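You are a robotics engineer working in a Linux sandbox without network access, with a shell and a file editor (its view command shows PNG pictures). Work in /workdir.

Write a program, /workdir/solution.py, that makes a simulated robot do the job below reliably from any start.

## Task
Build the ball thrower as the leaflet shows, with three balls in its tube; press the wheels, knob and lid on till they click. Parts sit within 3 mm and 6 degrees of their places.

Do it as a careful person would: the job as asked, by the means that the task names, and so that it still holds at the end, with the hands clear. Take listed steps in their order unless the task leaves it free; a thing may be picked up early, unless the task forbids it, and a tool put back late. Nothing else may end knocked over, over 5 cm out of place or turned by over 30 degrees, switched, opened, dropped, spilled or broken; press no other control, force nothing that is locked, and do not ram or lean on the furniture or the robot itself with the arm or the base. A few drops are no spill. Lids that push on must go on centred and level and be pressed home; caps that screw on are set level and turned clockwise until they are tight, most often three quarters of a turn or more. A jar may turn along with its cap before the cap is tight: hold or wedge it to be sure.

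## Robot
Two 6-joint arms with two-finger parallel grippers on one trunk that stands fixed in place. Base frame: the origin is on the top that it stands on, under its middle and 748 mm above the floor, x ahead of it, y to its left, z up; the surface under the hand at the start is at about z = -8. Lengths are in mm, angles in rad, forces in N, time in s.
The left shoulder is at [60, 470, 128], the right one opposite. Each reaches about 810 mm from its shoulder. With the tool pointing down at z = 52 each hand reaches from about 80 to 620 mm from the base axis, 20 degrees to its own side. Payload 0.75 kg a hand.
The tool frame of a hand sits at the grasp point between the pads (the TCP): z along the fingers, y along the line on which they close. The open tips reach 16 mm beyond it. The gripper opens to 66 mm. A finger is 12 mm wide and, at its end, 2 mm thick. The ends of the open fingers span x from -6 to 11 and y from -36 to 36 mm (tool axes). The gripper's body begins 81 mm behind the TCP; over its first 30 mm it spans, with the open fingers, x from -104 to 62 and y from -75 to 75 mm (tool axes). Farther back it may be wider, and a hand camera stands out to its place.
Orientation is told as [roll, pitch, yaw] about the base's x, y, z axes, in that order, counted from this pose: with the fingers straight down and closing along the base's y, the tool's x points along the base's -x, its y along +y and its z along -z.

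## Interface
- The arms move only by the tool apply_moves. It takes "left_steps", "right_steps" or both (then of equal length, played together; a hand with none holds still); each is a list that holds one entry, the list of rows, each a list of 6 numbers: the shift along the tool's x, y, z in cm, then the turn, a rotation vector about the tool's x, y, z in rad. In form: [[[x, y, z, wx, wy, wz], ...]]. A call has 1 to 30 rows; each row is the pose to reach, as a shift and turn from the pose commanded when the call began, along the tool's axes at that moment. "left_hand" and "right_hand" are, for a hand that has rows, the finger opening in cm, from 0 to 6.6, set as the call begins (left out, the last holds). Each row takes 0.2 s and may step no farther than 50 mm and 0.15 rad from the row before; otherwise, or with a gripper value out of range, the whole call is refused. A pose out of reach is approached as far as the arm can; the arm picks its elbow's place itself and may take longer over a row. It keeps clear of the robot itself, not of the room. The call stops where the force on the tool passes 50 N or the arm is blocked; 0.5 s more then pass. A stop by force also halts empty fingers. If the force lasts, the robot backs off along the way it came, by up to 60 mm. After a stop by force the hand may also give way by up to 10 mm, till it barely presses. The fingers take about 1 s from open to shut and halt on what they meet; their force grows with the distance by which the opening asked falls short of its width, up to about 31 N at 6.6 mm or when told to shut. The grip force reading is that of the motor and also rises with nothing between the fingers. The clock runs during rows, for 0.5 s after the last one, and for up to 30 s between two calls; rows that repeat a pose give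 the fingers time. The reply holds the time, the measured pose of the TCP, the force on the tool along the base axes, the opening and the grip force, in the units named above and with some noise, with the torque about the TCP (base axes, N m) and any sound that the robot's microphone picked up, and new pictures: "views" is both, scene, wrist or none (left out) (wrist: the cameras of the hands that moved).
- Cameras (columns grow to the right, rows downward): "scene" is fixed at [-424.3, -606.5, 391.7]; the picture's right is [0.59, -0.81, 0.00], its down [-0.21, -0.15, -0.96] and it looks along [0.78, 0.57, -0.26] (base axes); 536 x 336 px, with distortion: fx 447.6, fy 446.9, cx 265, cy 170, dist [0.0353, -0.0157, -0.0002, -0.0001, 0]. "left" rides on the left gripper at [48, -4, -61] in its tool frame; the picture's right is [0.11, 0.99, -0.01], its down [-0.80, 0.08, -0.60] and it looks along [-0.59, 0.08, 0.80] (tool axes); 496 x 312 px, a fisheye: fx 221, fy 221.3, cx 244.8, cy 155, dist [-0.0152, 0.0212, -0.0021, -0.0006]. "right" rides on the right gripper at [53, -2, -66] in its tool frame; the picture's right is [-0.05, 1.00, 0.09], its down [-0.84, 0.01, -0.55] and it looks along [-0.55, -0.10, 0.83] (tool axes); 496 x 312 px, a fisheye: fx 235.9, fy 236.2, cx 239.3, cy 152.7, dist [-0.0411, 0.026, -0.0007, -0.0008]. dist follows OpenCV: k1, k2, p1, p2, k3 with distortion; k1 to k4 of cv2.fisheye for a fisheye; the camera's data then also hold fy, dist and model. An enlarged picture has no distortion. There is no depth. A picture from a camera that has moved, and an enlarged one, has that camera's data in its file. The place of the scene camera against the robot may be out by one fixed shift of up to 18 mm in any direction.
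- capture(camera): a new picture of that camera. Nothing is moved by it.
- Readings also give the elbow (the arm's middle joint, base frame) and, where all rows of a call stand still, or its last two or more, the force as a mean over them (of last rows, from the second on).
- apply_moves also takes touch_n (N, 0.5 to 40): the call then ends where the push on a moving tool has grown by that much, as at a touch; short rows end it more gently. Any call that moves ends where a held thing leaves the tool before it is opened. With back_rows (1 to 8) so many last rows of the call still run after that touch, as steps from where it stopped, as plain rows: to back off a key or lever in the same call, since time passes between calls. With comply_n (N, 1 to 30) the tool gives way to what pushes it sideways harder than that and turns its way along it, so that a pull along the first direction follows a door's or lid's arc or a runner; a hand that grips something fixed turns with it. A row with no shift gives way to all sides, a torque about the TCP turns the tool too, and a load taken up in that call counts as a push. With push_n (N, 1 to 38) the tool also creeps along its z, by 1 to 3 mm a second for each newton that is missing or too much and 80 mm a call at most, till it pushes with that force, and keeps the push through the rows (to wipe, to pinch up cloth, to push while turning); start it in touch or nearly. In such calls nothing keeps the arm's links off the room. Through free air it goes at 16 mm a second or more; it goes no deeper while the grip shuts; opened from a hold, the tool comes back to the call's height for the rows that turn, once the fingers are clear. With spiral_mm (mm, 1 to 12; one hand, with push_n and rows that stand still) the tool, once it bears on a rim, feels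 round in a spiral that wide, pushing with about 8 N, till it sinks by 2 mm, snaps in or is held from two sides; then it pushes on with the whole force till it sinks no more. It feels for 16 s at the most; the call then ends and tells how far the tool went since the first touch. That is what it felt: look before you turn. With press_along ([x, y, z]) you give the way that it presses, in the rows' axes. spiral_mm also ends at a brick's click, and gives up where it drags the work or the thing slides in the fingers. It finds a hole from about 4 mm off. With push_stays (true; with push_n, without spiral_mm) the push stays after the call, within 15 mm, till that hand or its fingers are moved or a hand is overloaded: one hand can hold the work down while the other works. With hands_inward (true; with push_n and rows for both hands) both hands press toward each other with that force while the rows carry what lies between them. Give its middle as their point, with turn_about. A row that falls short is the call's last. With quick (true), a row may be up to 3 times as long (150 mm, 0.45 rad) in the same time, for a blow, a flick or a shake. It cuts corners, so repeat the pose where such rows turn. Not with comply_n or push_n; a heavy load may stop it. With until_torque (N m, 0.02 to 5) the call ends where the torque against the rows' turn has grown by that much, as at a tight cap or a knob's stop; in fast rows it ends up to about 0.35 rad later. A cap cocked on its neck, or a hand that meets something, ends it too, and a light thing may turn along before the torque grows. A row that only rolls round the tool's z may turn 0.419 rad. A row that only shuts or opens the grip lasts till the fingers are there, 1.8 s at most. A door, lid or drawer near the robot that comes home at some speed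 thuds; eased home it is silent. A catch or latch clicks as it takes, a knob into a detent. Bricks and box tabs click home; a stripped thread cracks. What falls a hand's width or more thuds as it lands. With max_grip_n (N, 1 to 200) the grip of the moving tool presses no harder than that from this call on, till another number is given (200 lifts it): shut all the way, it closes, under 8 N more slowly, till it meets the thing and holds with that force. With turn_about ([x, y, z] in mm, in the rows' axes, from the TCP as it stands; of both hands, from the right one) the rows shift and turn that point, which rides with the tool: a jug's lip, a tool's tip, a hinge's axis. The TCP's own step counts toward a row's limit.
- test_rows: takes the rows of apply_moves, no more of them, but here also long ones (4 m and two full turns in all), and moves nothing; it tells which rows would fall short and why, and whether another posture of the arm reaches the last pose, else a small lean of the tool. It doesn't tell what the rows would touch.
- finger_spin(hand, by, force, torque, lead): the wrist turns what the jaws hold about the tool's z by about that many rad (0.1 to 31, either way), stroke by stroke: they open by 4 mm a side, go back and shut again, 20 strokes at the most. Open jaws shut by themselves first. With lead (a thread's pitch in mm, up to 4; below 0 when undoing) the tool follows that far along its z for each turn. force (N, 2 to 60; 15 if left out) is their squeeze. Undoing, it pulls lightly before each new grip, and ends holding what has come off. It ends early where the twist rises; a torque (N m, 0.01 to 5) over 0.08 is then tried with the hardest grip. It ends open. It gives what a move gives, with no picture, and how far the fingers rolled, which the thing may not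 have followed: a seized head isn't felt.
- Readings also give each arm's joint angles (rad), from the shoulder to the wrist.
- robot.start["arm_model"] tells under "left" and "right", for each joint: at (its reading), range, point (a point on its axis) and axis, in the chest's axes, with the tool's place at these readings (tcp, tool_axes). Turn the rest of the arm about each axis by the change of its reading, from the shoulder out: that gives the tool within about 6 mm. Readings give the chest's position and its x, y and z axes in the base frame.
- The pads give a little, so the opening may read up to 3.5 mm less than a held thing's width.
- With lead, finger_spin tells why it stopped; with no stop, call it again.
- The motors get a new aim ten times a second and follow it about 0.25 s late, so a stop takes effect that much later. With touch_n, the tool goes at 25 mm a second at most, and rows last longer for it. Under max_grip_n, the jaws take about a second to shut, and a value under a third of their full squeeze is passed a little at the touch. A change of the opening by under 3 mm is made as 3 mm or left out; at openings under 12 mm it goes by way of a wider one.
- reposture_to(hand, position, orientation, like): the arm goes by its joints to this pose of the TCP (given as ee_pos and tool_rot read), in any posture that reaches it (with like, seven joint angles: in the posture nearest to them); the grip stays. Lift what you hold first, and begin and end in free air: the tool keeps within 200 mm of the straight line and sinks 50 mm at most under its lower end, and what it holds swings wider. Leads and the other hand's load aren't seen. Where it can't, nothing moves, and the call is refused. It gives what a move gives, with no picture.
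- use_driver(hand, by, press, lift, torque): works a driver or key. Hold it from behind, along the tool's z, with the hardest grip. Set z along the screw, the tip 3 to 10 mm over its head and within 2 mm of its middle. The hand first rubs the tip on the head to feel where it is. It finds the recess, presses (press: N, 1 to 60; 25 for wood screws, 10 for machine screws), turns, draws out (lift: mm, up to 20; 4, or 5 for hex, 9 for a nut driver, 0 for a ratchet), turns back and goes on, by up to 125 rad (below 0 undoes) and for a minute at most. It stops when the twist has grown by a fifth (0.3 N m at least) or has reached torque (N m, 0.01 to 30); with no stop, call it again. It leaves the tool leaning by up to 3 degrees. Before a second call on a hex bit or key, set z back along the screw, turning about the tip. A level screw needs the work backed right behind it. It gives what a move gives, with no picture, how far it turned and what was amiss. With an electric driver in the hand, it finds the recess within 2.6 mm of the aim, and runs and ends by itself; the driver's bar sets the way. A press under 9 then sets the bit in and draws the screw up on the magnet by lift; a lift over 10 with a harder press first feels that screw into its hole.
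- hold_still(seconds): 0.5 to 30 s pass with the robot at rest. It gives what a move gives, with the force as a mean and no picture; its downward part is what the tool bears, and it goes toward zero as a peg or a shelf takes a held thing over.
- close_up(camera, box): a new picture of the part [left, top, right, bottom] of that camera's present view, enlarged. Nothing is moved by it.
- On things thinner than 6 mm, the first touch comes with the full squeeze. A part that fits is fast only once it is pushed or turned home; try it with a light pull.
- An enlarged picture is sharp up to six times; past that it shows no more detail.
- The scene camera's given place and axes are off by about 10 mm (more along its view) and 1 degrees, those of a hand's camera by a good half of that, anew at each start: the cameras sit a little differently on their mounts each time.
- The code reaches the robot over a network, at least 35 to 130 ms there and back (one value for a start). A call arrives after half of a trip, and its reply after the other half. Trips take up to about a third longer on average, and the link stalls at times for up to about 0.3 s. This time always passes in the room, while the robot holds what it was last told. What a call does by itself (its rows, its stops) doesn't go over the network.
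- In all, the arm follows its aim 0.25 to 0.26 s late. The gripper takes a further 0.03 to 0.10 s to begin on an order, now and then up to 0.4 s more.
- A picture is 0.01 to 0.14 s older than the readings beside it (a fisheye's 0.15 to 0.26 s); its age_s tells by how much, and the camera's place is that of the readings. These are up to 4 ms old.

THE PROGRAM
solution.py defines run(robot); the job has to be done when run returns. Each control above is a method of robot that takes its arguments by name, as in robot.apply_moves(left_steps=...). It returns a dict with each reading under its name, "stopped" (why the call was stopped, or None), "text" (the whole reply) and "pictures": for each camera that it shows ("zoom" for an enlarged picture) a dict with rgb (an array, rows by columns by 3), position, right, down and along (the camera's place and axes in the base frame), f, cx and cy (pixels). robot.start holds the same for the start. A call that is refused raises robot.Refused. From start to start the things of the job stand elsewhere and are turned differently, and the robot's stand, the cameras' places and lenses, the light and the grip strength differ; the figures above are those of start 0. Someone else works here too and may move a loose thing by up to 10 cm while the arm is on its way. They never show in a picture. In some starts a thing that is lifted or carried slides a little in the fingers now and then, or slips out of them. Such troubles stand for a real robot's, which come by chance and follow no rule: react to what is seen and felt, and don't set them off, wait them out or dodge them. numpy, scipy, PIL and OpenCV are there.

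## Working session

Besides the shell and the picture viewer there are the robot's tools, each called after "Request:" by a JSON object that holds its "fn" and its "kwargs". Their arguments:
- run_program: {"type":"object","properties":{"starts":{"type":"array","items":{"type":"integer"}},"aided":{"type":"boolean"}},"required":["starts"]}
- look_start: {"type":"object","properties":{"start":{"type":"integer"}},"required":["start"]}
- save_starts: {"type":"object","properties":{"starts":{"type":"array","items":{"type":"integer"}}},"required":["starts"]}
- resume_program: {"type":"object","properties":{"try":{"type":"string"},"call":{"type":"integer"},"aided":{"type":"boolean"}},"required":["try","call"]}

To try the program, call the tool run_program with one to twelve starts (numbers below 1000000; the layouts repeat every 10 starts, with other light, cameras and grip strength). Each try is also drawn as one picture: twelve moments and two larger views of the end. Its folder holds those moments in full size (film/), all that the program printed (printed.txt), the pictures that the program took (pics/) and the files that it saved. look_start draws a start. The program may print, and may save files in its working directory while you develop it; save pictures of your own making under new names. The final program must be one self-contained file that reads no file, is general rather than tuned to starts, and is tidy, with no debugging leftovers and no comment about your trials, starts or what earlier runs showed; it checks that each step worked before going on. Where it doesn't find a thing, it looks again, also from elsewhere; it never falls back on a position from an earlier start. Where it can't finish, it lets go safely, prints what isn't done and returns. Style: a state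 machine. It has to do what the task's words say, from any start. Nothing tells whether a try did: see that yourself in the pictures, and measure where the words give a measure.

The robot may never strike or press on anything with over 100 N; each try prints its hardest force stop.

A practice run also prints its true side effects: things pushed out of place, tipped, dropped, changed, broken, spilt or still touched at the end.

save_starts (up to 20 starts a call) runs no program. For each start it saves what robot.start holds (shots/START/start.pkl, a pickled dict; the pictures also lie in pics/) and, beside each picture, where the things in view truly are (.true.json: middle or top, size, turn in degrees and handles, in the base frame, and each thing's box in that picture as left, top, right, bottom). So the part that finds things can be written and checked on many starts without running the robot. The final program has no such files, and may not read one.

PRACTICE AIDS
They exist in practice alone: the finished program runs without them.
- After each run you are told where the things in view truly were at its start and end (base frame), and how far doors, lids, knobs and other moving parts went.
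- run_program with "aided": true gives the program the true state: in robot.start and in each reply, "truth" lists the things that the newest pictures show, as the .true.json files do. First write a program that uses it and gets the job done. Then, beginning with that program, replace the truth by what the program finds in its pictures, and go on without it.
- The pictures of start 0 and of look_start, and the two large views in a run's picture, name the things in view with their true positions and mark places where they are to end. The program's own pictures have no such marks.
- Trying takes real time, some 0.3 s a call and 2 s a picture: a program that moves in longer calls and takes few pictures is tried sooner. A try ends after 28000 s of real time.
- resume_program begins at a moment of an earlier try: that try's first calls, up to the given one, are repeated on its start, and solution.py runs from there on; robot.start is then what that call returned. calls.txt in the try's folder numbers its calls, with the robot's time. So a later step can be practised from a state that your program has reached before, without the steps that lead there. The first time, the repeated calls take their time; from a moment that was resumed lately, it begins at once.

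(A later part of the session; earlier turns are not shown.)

View /workdir/tmp/ends049.png

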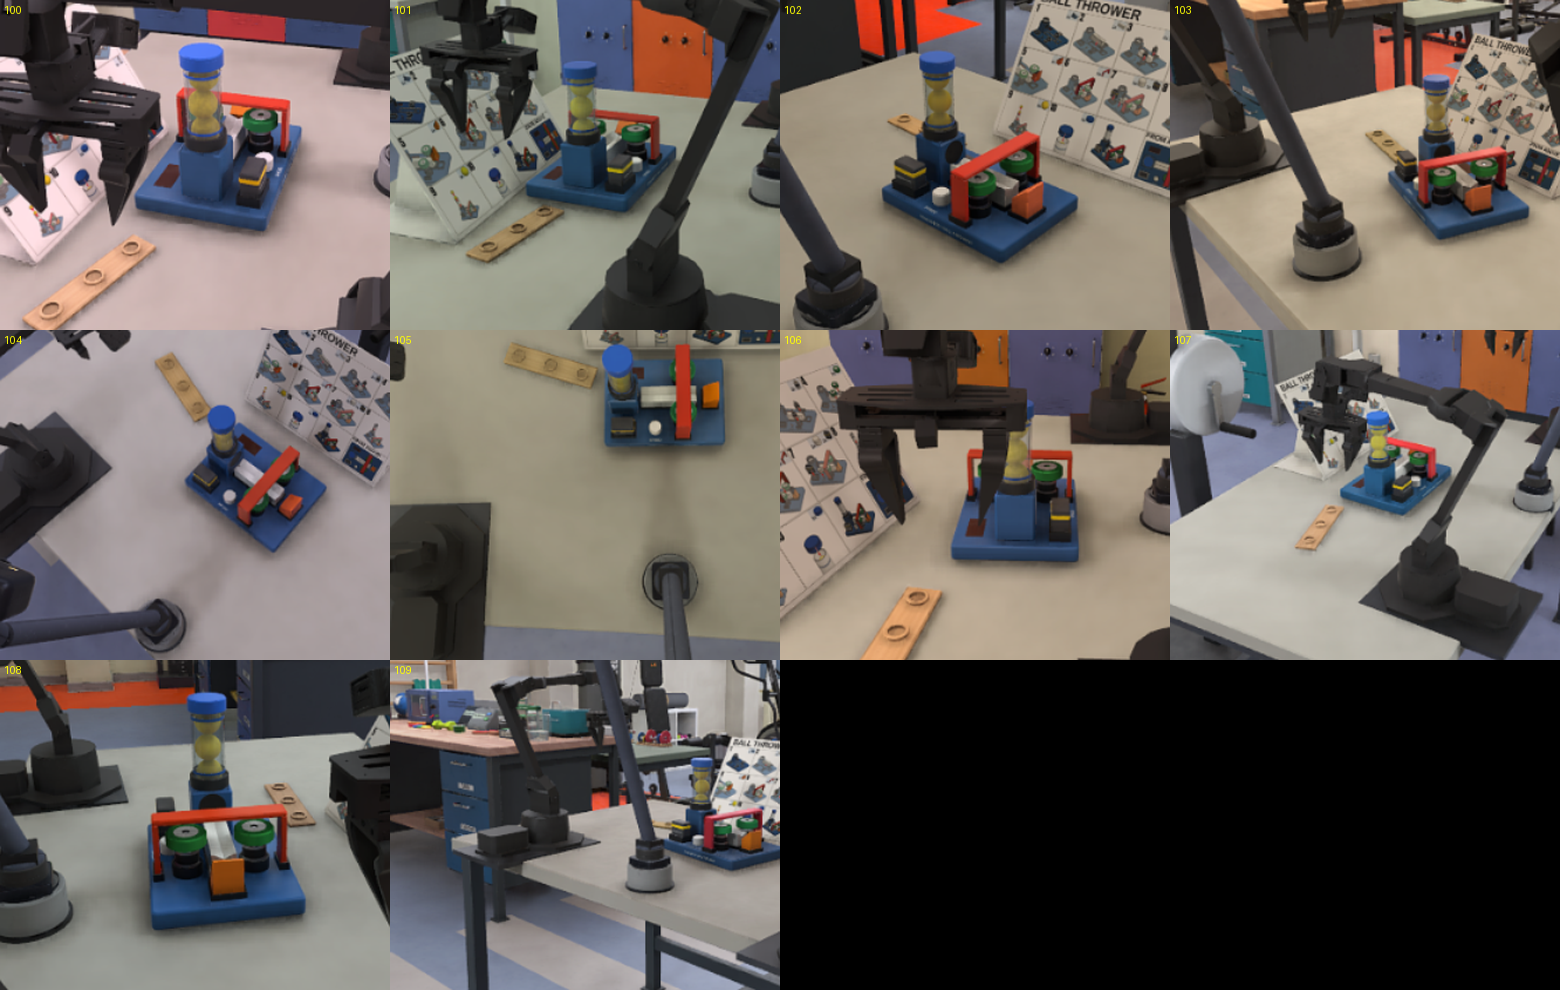

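```bash
cd /workdir && cat src/i_job.py
```

```text
# ---------------------------------------------------------------- the job, as a state machine

VIEWPOINTS = [(300, 470, -1.57), (170, 370, -0.8), (420, 370, -1.9), (290, 300, -1.3), (130, 230, -0.35),
              (380, 210, -2.1), (170, 90, -0.5), (300, 130, -1.4), (250, 60, 0.1)]
CEILING = 340
PATIENCE = 7
MOST_GRASPS = 16


class Job:
    """Each state is a method that gives the next state, or raises Trouble."""

    def __init__(self, robot):
        self.robot = robot
        self.arms = [Arm(robot, hand) for hand in ("left", "right")]
        self.bench = Bench(self.arms)
        self.todo, self.calibrated, self.stale, self.mislaid = leaflet_steps(), False, True, False
        self.rounds = self.setbacks = self.grasps = 0
        self.arm = self.thing = self.hold = self.held = self.origin = self.place = self.turned = self.clicks = None

    def run(self):
        state = self.survey
        while state:
            try:
                state = state()
            except (Trouble, self.robot.Refused, ValueError, cv2.error) as trouble:
                print("Trouble:", trouble)
                self.setbacks += 1
                state = self.recover if self.setbacks <= PATIENCE else self.finish if self.setbacks <= PATIENCE + 3 else None
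        print("Not done: " + ", ".join(step.kind.name for step in self.todo) if self.todo else "The ball thrower is built.")

    # ---- helpers

    @property
    def step(self):
        return self.todo[0]

    def travel(self, arm, goal):
        points, load = hand_points(arm.opening), self.thing if arm is self.arm and self.held is not None else None
        if load:
            points = np.r_[points, apply(self.held, load.skin)]
        stride = 30 if not load else 8 if load.kind is BALL else 16
        arm.move(*route(arm, goal, points, self.bench.obstacles(load), self.bench.table), stride=stride)

    def park(self, arm):
        goal = tool_pose((300, arm.side * 470, 250), -arm.side * np.pi / 2)
        if norm(gap(goal, arm.tool) * (1, 1, 1, 100, 100, 100)) > 30:
            self.travel(arm, goal)

    def clear_of_things(self, goal, room):
        while clearance(apply(goal, hand_points(WIDE)), self.bench.obstacles()) < room and goal[2, 3] < CEILING:
            goal = raised(goal, 20)
        return goal

    def withdraw(self):
        self.arm.move(self.arm.chain.within_reach(self.clear_of_things(self.arm.tool, 10)))

    def viewpoints(self, arm):
        """Poses to look over the table from, other ones in each round and always well above the things."""
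        aside = 40 * min(self.rounds, 1) * np.array([np.cos(2.4 * self.rounds), np.sin(2.4 * self.rounds)])
        for x, y, yaw in VIEWPOINTS:
            goal = tool_pose((x + aside[0], arm.side * (y + aside[1]), 250 if y > 150 else 215), arm.side * (yaw + aside[0] / 100))
            goal = self.clear_of_things(goal, 35)
            if goal[2, 3] < CEILING:
                yield arm.chain.within_reach(goal)

    def over_thing(self, height):
        """A pose this far above the chosen thing from which the camera has it well in view."""
        tool = raised(self.thing.frame @ self.hold.frame, self.finger_depth() + height)
        if not self.thing.fallen:
            return tool
        return self.arm.chain.within_reach(self.clear_of_things(tool_pose(tool[:3, 3], np.arctan2(-tool[0, 1], tool[1, 1])), 8))

    def look_round(self, thing, sides=(-2.3, -0.8, 0.8, 2.3)):
        """Pictures of a thing from near by; a ball is seen more from the side, since the tube's wall mirrors it upward."""
        arm, other = sorted(self.arms, key=lambda arm: norm(arm.chain.shoulder - thing.middle))
        self.park(other)
        outward, back, shots = thing.middle - arm.chain.shoulder, 95 if thing.kind is BALL else 45, []
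        for yaw in np.arctan2(outward[1], outward[0]) + np.array(sides):
            spot = (*thing.middle[:2] - back * np.array([np.cos(yaw), np.sin(yaw)]), thing.heights.max() + 45)
            goal = arm.chain.within_reach(self.clear_of_things(tool_pose(spot, yaw), 25))
            if arm.chain.leeway(goal) > 0.1 and not arm.crowding(goal, WIDE):
                self.travel(arm, goal)
                shots.append(arm.look())
        return shots

    def look_over(self, height):
        """Pictures of the chosen thing from this far above its grip; the long guard is also seen from across."""
        arm, above, points, obstacles = self.arm, self.over_thing(height), hand_points(WIDE), self.bench.obstacles()
        arm.move(above)
        shots = [arm.look()]
        for angle in (1.57, -1.57, 1.1, -1.1) if self.thing.kind is GUARD else ():
            sweep = np.array([nudged(above, np.r_[UP * 25, UP * angle * share]) for share in np.linspace(0, 1, 6)])
            if arm.chain.leeway(sweep).min() > 0.1 and clearance(carried(sweep, points), obstacles).min() > 15:
                arm.move(sweep[0], sweep[-1])
                shots.append(arm.look())
                arm.move(sweep[0])
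                break
        return shots

    def holding(self):
        """Whether the thing is in the fingers; a ball lies loose between them, so the camera has to follow it."""
        arm, thing = self.arm, self.thing
        if thing.kind is not BALL:
            return 0.6 * self.hold.width < arm.opening < self.hold.width + 4
        shots, ball, others = [arm.look()], thing.at(arm.tool @ self.held), self.bench.backdrop(thing)
        Fit(shots, ball, stiffness((4, 1, 4), 0.001, arm.tool), others, (20, 12, 6, 3, 2))
        if agreement(shots, ball, others) < 0.5 or norm(ball.middle - apply(arm.tool, CRADLE)) > 16:
            return False
        self.held = inverse(arm.tool) @ ball.frame
        return True

    def take_hold(self):
        self.held = inverse(self.arm.tool) @ self.thing.frame
        self.hold = Hold(inverse(self.held), self.hold.width)

    def inspect_load(self, fresh=False):
        """Looks at how the thing sits in the fingers; once gripped, it can only slide down or swing about the pads."""
        arm, thing, others = self.arm, self.thing, self.bench.backdrop(self.thing)
        shot = arm.look()
        if not self.holding():
            raise Trouble(f"the {thing.kind.name} is not in the fingers")
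        thing.frame = arm.tool @ self.held
        if thing.kind is BALL:
            return shot
        prior = stiffness((0.8, 0.5, 2), (0.005, 0.008, 0.001), arm.tool) if fresh else stiffness((0.15, 0.15, 3), 0.001)
        fit = Fit([shot], thing, prior, others, (12, 6, 3, 2), anchor=arm.tool @ inverse(self.hold.frame))
        if fit.share < 0.5:
            swung, score = find_swing(shot, thing, arm.tool, others), agreement([shot], thing, others)
            if swung.share > fit.share + 0.2 and agreement([shot], thing.at(swung.frame), others) > max(score, 0.45):
                thing.frame, fresh = swung.frame, True
        self.held = inverse(arm.tool) @ thing.frame
        if fresh:
            self.take_hold()
        return shot

    def sight_seat(self):
        """Where the held part has to go, as its own hand's camera sees it."""
        base, kind = self.bench.sight(self.inspect_load()), self.step.kind
        if not base:
            raise Trouble("the base is not where it was")
        if tilt_of(self.thing.frame) > 0.15:
            raise Trouble(f"the {kind.name} has swung in the fingers")
        seat = raised(base.frame @ pose(self.step.seat * base.scale) @ self.turned, self.step.fall * base.scale)
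        return flat_pose(*seat[:3, 3], yaw_of(self.thing.frame if kind.round else seat))

    def work_down(self, goal, point):
        """Eases a part that has entered its socket down, with a little wiggling; tells whether it has reached its seat."""
        arm, play, seat = self.arm, 3.5 if self.step.clicks else 2.0, self.sight_seat()
        above = self.thing.frame[2, 3] - seat[2, 3]
        if above > play:
            goal = raised(goal, arm.miss(goal, point)[2] - above)
            for attempt in range(10):
                wiggle = np.array([0.8 * np.cos(2.4 * attempt), 0.8 * np.sin(2.4 * attempt), 0, 0, 0, 0.006 * (-1) ** attempt])
                arm.sink(nudged(goal, min(attempt, 3) * wiggle), arm.miss(goal, point)[2] - (5 if arm.touches() else 9))
                if arm.miss(goal, point)[2] < play:
                    break
            seat = self.sight_seat()
        rim = apply(self.thing.frame, self.thing.skin[::2])
        return self.thing.frame[2, 3] - seat[2, 3] < play + 1.5 and np.ptp(rim[:, 2]) < 7

    def let_go(self):
        """Opens the fingers and draws them off: upward, or along themselves where the part overhangs them."""
        arm, thing = self.arm, self.thing
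        arm.move(arm.tool)
        thing.frame, self.held = arm.tool @ self.held, None
        arm.grip(self.hold.opening)
        rise = np.array([raised(arm.tool, height) for height in range(0, 100, 4)])
        way = UP if clearance(carried(rise, hand_points(self.hold.width + 16)), [thing]).min() > 0 else -arm.tool[:3, 2]
        arm.move(shifted(arm.tool, way * (self.finger_depth() + 12)), stride=8)

    def finger_depth(self):
        return self.thing.heights.max() - apply(self.thing.frame @ self.hold.frame, TIPS)[2]

    def tick_off(self, thing):
        self.bench.loose.remove(thing)
        self.bench.fitted.append(self.todo.pop(0))
        self.setbacks, self.grasps, self.stale = 0, 0, not self.todo

    def audit(self, shots):
        """Takes up again the steps whose parts have been knocked out of their seats; a motor shows by its wheel."""
        fitted = self.bench.fitted
        for step in fitted[::-1]:
            hidden = step.kind is MOTOR and any(other.kind is WHEEL and other.seat[1] == step.seat[1] for other in fitted)
            if not (step.doubted or hidden or self.bench.still_sits(shots, step)):
                print(f"The {step.kind.name} does not seem to be in its seat any more.")
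                fitted.remove(step)
                self.todo.insert(0, step)
                step.doubted = self.mislaid = True

    # ---- states

    def survey(self):
        bench, shots = self.bench, []
        for arm in self.arms:
            self.park(arm)
            arm.grip(WIDE)
        for arm in self.arms:
            mounted = self.calibrated
            for goal in self.viewpoints(arm):
                mounted = mounted or arm.chain.find_camera(arm.picture(), arm.opening)
                self.travel(arm, goal)
                shots.append(arm.look())
            self.park(arm)
        self.rounds += 1
        if not (bench.relocate(shots) if self.calibrated else bench.calibrate(shots)):
            raise Trouble("the base was not found")
        self.calibrated, self.stale = True, False
        self.audit(shots)
        bench.find_parts(shots, [HOLDER] + [step.kind for step in self.todo])
        return functools.partial(self.search, shots) if self.mislaid and self.todo else self.choose

    def search(self, shots):
        bench, kind, self.mislaid = self.bench, self.step.kind, False
        wanted, found = sum(step.kind is kind for step in self.todo), []
        suspects = bench.suspects(shots, self.step)[:wanted + 3]
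        bench.loose = [thing for thing in bench.loose if thing.kind is not kind] + suspects
        others, sure = bench.backdrop(*suspects), SURE_NEAR.get(kind, 0.6) * min(1, 1.2 - 0.07 * self.setbacks)
        for suspect in suspects:
            near = self.look_round(suspect) if len(found) < wanted else []
            score, thing = identify(near, suspect, bench.table, others) if near else (0, None)
            if score > sure and bench.has_room(thing, found):
                found.append(bench.orient(thing))
        bench.loose = [thing for thing in bench.loose if thing.kind is not kind] + found
        return self.choose

    def choose(self):
        if not (self.todo or self.stale) or self.setbacks >= PATIENCE or self.grasps >= MOST_GRASPS:
            return self.finish
        if self.stale:
            return self.survey
        bench, kind = self.bench, self.step.kind
        if not bench.of_kind(kind):
            raise Trouble(f"no {kind.name} was found")
        for thing in bench.of_kind(kind):
            if bench.is_home(thing, self.step):
                self.tick_off(thing)
                return self.choose
        cost, legs = bench.plan(self.step)
        if cost > HOPELESS:
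            raise Trouble(f"there is no way to bring the {kind.name} to its place")
        leg, (arm, hold, first, last) = legs[0], legs[0].choice
        self.arm, self.hold, self.thing = self.arms[arm], leg.start.holds[hold], leg.start.thing
        self.thing.frame, goal = leg.start.frames[first], leg.goal.frames[last]
        self.place = goal if len(legs) > 1 or self.thing.fallen else None
        self.turned = flat_pose(0, 0, 0, yaw_of(goal) - yaw_of(bench.base.frame))
        return self.approach

    def approach(self):
        arm, thing, kind = self.arm, self.thing, self.thing.kind
        others = self.bench.backdrop(thing)
        self.park(next(other for other in self.arms if other is not arm))
        arm.grip(WIDE if thing.fallen else self.hold.opening, 1)
        self.travel(arm, self.over_thing(45))
        yaws = (0,) if kind.round and not thing.fallen else (0, -0.12, 0.12)
        score, seen = match([arm.look()], thing, [nudged(thing.frame, np.r_[0, 0, 0, UP * yaw]) for yaw in yaws], others, 24)
        there = score > 0.6 * SURE[kind] and norm(seen.middle - thing.middle) < 12 + 3 * self.setbacks
        for _ in range(3 if there else 0):
            thing.frame, before = seen.frame, seen.middle
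            shots = self.look_over(14)
            fit = Fit(shots, seen, seen.prior(8, 0.1), others, (14, 8, 4, 2))
            if agreement(shots[-1:], seen, others) < 0.7 * SURE[kind]:
                break
            if norm(seen.middle - before) < 3 and fit.share > 0.42:
                thing.frame = seen.frame
                return self.grasp
        raise Trouble(f"the {kind.name} is not where it was")

    def grasp(self):
        """A hollow ball must not be squeezed: the pads close below its middle and it rests on their backs."""
        arm, thing = self.arm, self.thing
        if thing.kind is BALL:
            self.hold = Hold(self.hold.frame @ pose(PINCH - CRADLE), self.hold.width)
        goal, depth = thing.frame @ self.hold.frame, self.finger_depth()
        self.origin, self.grasps = thing.at(thing.frame), self.grasps + 1
        arm.shunned.append(goal)
        if thing.fallen:
            arm.grip(self.hold.opening, 1)
            self.travel(arm, raised(goal, depth + 12))
        arm.hover(goal, PINCH, depth + 4)
        if arm.lower(goal, PINCH, depth, 0, force=7) > (7 if thing.fallen else 4):
            raise Trouble(f"the fingers did not get round the {thing.kind.name}")
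        if thing.kind is BALL:
            arm.close_gently(self.hold.width - 2.0 - 0.3 * min(self.grasps, 3))
        else:
            arm.grip(0, 7)
        askew = gap(inverse(goal) @ arm.tool, np.eye(4)) * (1, 0, 1, 0, 1, 0)
        self.hold = Hold(self.hold.frame @ pose(askew[:3], askew[3:]), self.hold.width)
        self.held, self.clicks = inverse(self.hold.frame), arm.clicks
        if not self.holding():
            raise Trouble(f"the fingers missed the {thing.kind.name}")
        arm.shunned.pop()
        arm.move(raised(arm.tool, 30), stride=12)
        self.inspect_load(fresh=True)
        return self.seat if self.place is None else self.set_down

    def set_down(self):
        arm, goal, point = self.arm, self.place @ inverse(self.held), self.held[:3, 3]
        self.travel(arm, raised(goal, 35))
        if arm.lower(goal, point, 30, 8, force=11) < 10:
            arm.lower(goal, point, 5, -8)
        self.let_go()
        self.thing.frame, self.thing.propped = self.place, self.thing.propped and self.place is self.origin.frame
        self.withdraw()
        return self.choose

    def seat(self):
        arm, step, bench = self.arm, self.step, self.bench
        entry, step.fast = step.entry * bench.scale, not step.clicks
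        self.travel(arm, raised(bench.seat(step) @ self.turned, step.fall * bench.scale + entry + 30) @ inverse(self.held))
        seat, searches = self.sight_seat(), {}
        for _ in range(3 + self.setbacks):
            arm.move(raised(seat, entry + 12) @ inverse(self.held))
            seat = self.sight_seat()
            search = searches.setdefault(self.hold, SocketSearch(step.kind, arm.tool))
            for peck in range(4):
                x, y, yaw = search.best()
                goal, point = nudged(seat, np.array([x, y, 0, 0, 0, yaw])) @ inverse(self.held), self.held[:3, 3]
                if peck:
                    arm.sink(goal, entry + 12, entry + 8, entry + 4)
                else:
                    arm.hover(goal, point, entry + 4)
                entered = arm.lower(goal, point, entry, 0 if step.fall else -3) < entry - 3.5
                if entered and (step.fall or self.work_down(goal, point)):
                    self.let_go()
                    return self.press if step.clicks else self.check
                miss = arm.miss(goal, point)
                search.rule_out(miss[[0, 1, 3]] + (x, y, yaw))
                arm.sink(goal, entry + 4, entry + 12)
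                arm.trim(point, 0.5 * miss)
        arm.shunned.append(seat @ inverse(self.held))
        raise Trouble(f"the {step.kind.name} does not go in")

    def press(self):
        arm, kind = self.arm, self.step.kind
        if arm.clicks == self.clicks:
            arm.grip(0.45 * self.hold.width)
            if arm.opening > 0.7 * self.hold.width:
                arm.grip(self.hold.opening)
                raise Trouble(f"the fingers are not clear of the {kind.name}")
            goal = shifted(arm.tool, self.thing.world(UP * kind.size[2]) - apply(arm.tool, TIPS))
            arm.hover(goal, TIPS, 6)
            arm.lower(goal, TIPS, 2, -3)
            touch = arm.tool
            for force in range(10, 62, 5):
                arm.push(touch, TIPS, force)
                if arm.clicks > self.clicks or arm.load > 39:
                    break
            arm.push(touch, TIPS, 0)
            arm.move(raised(touch, 20))
            arm.grip(self.hold.opening, 1)
        if arm.clicks == self.clicks:
            raise Trouble(f"the {kind.name} did not click")
        self.step.fast = True
        return self.check

    def check(self):
        thing, step, bench = self.thing, self.step, self.bench
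        for height, side in ((25, 0), (50, 0.9), (75, -0.9)):
            thing.frame = bench.seat(step) @ self.turned
            shots = self.look_round(thing, [side]) if step.fall else self.look_over(height)
            if shots and all(bench.sits(shot, step, thing, SURE[step.kind] * (1 if step.fall else 0.6)) for shot in shots):
                self.tick_off(thing)
                self.withdraw()
                return self.choose
        raise Trouble(f"the {step.kind.name} does not sit in its place")

    def recover(self):
        arm, thing, self.stale = self.arm, self.thing, True
        self.mislaid |= self.setbacks > 1
        if self.held is not None:
            arm.play([arm.aim] * 3)
            thing.frame = arm.tool @ self.held
            lost = arm.opening < 3 or thing.kind is BALL and not self.holding()
            if lost or thing.heights.min() < self.origin.heights.min() + 6:
                self.held, self.mislaid = None, True
                arm.grip(self.hold.opening)
        if arm and arm.tool[2, 3] < 300:
            arm.move(arm.chain.within_reach(raised(arm.tool, 50)), stride=15)
        if self.held is None:
            return self.choose
        thing.frame = arm.tool @ self.held
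        self.take_hold()
        self.place = self.bench.resting_place(arm, thing, self.hold, self.origin)
        return self.set_down

    def finish(self):
        if self.held is not None:
            depth = self.thing.at(self.arm.tool @ self.held).heights.min() - self.bench.table
            self.arm.lower(raised(self.arm.tool, -depth), PINCH, depth - 3, -6)
            self.let_go()
        for arm in self.arms:
            self.park(arm)


def run(robot):
    Job(robot).run()
```

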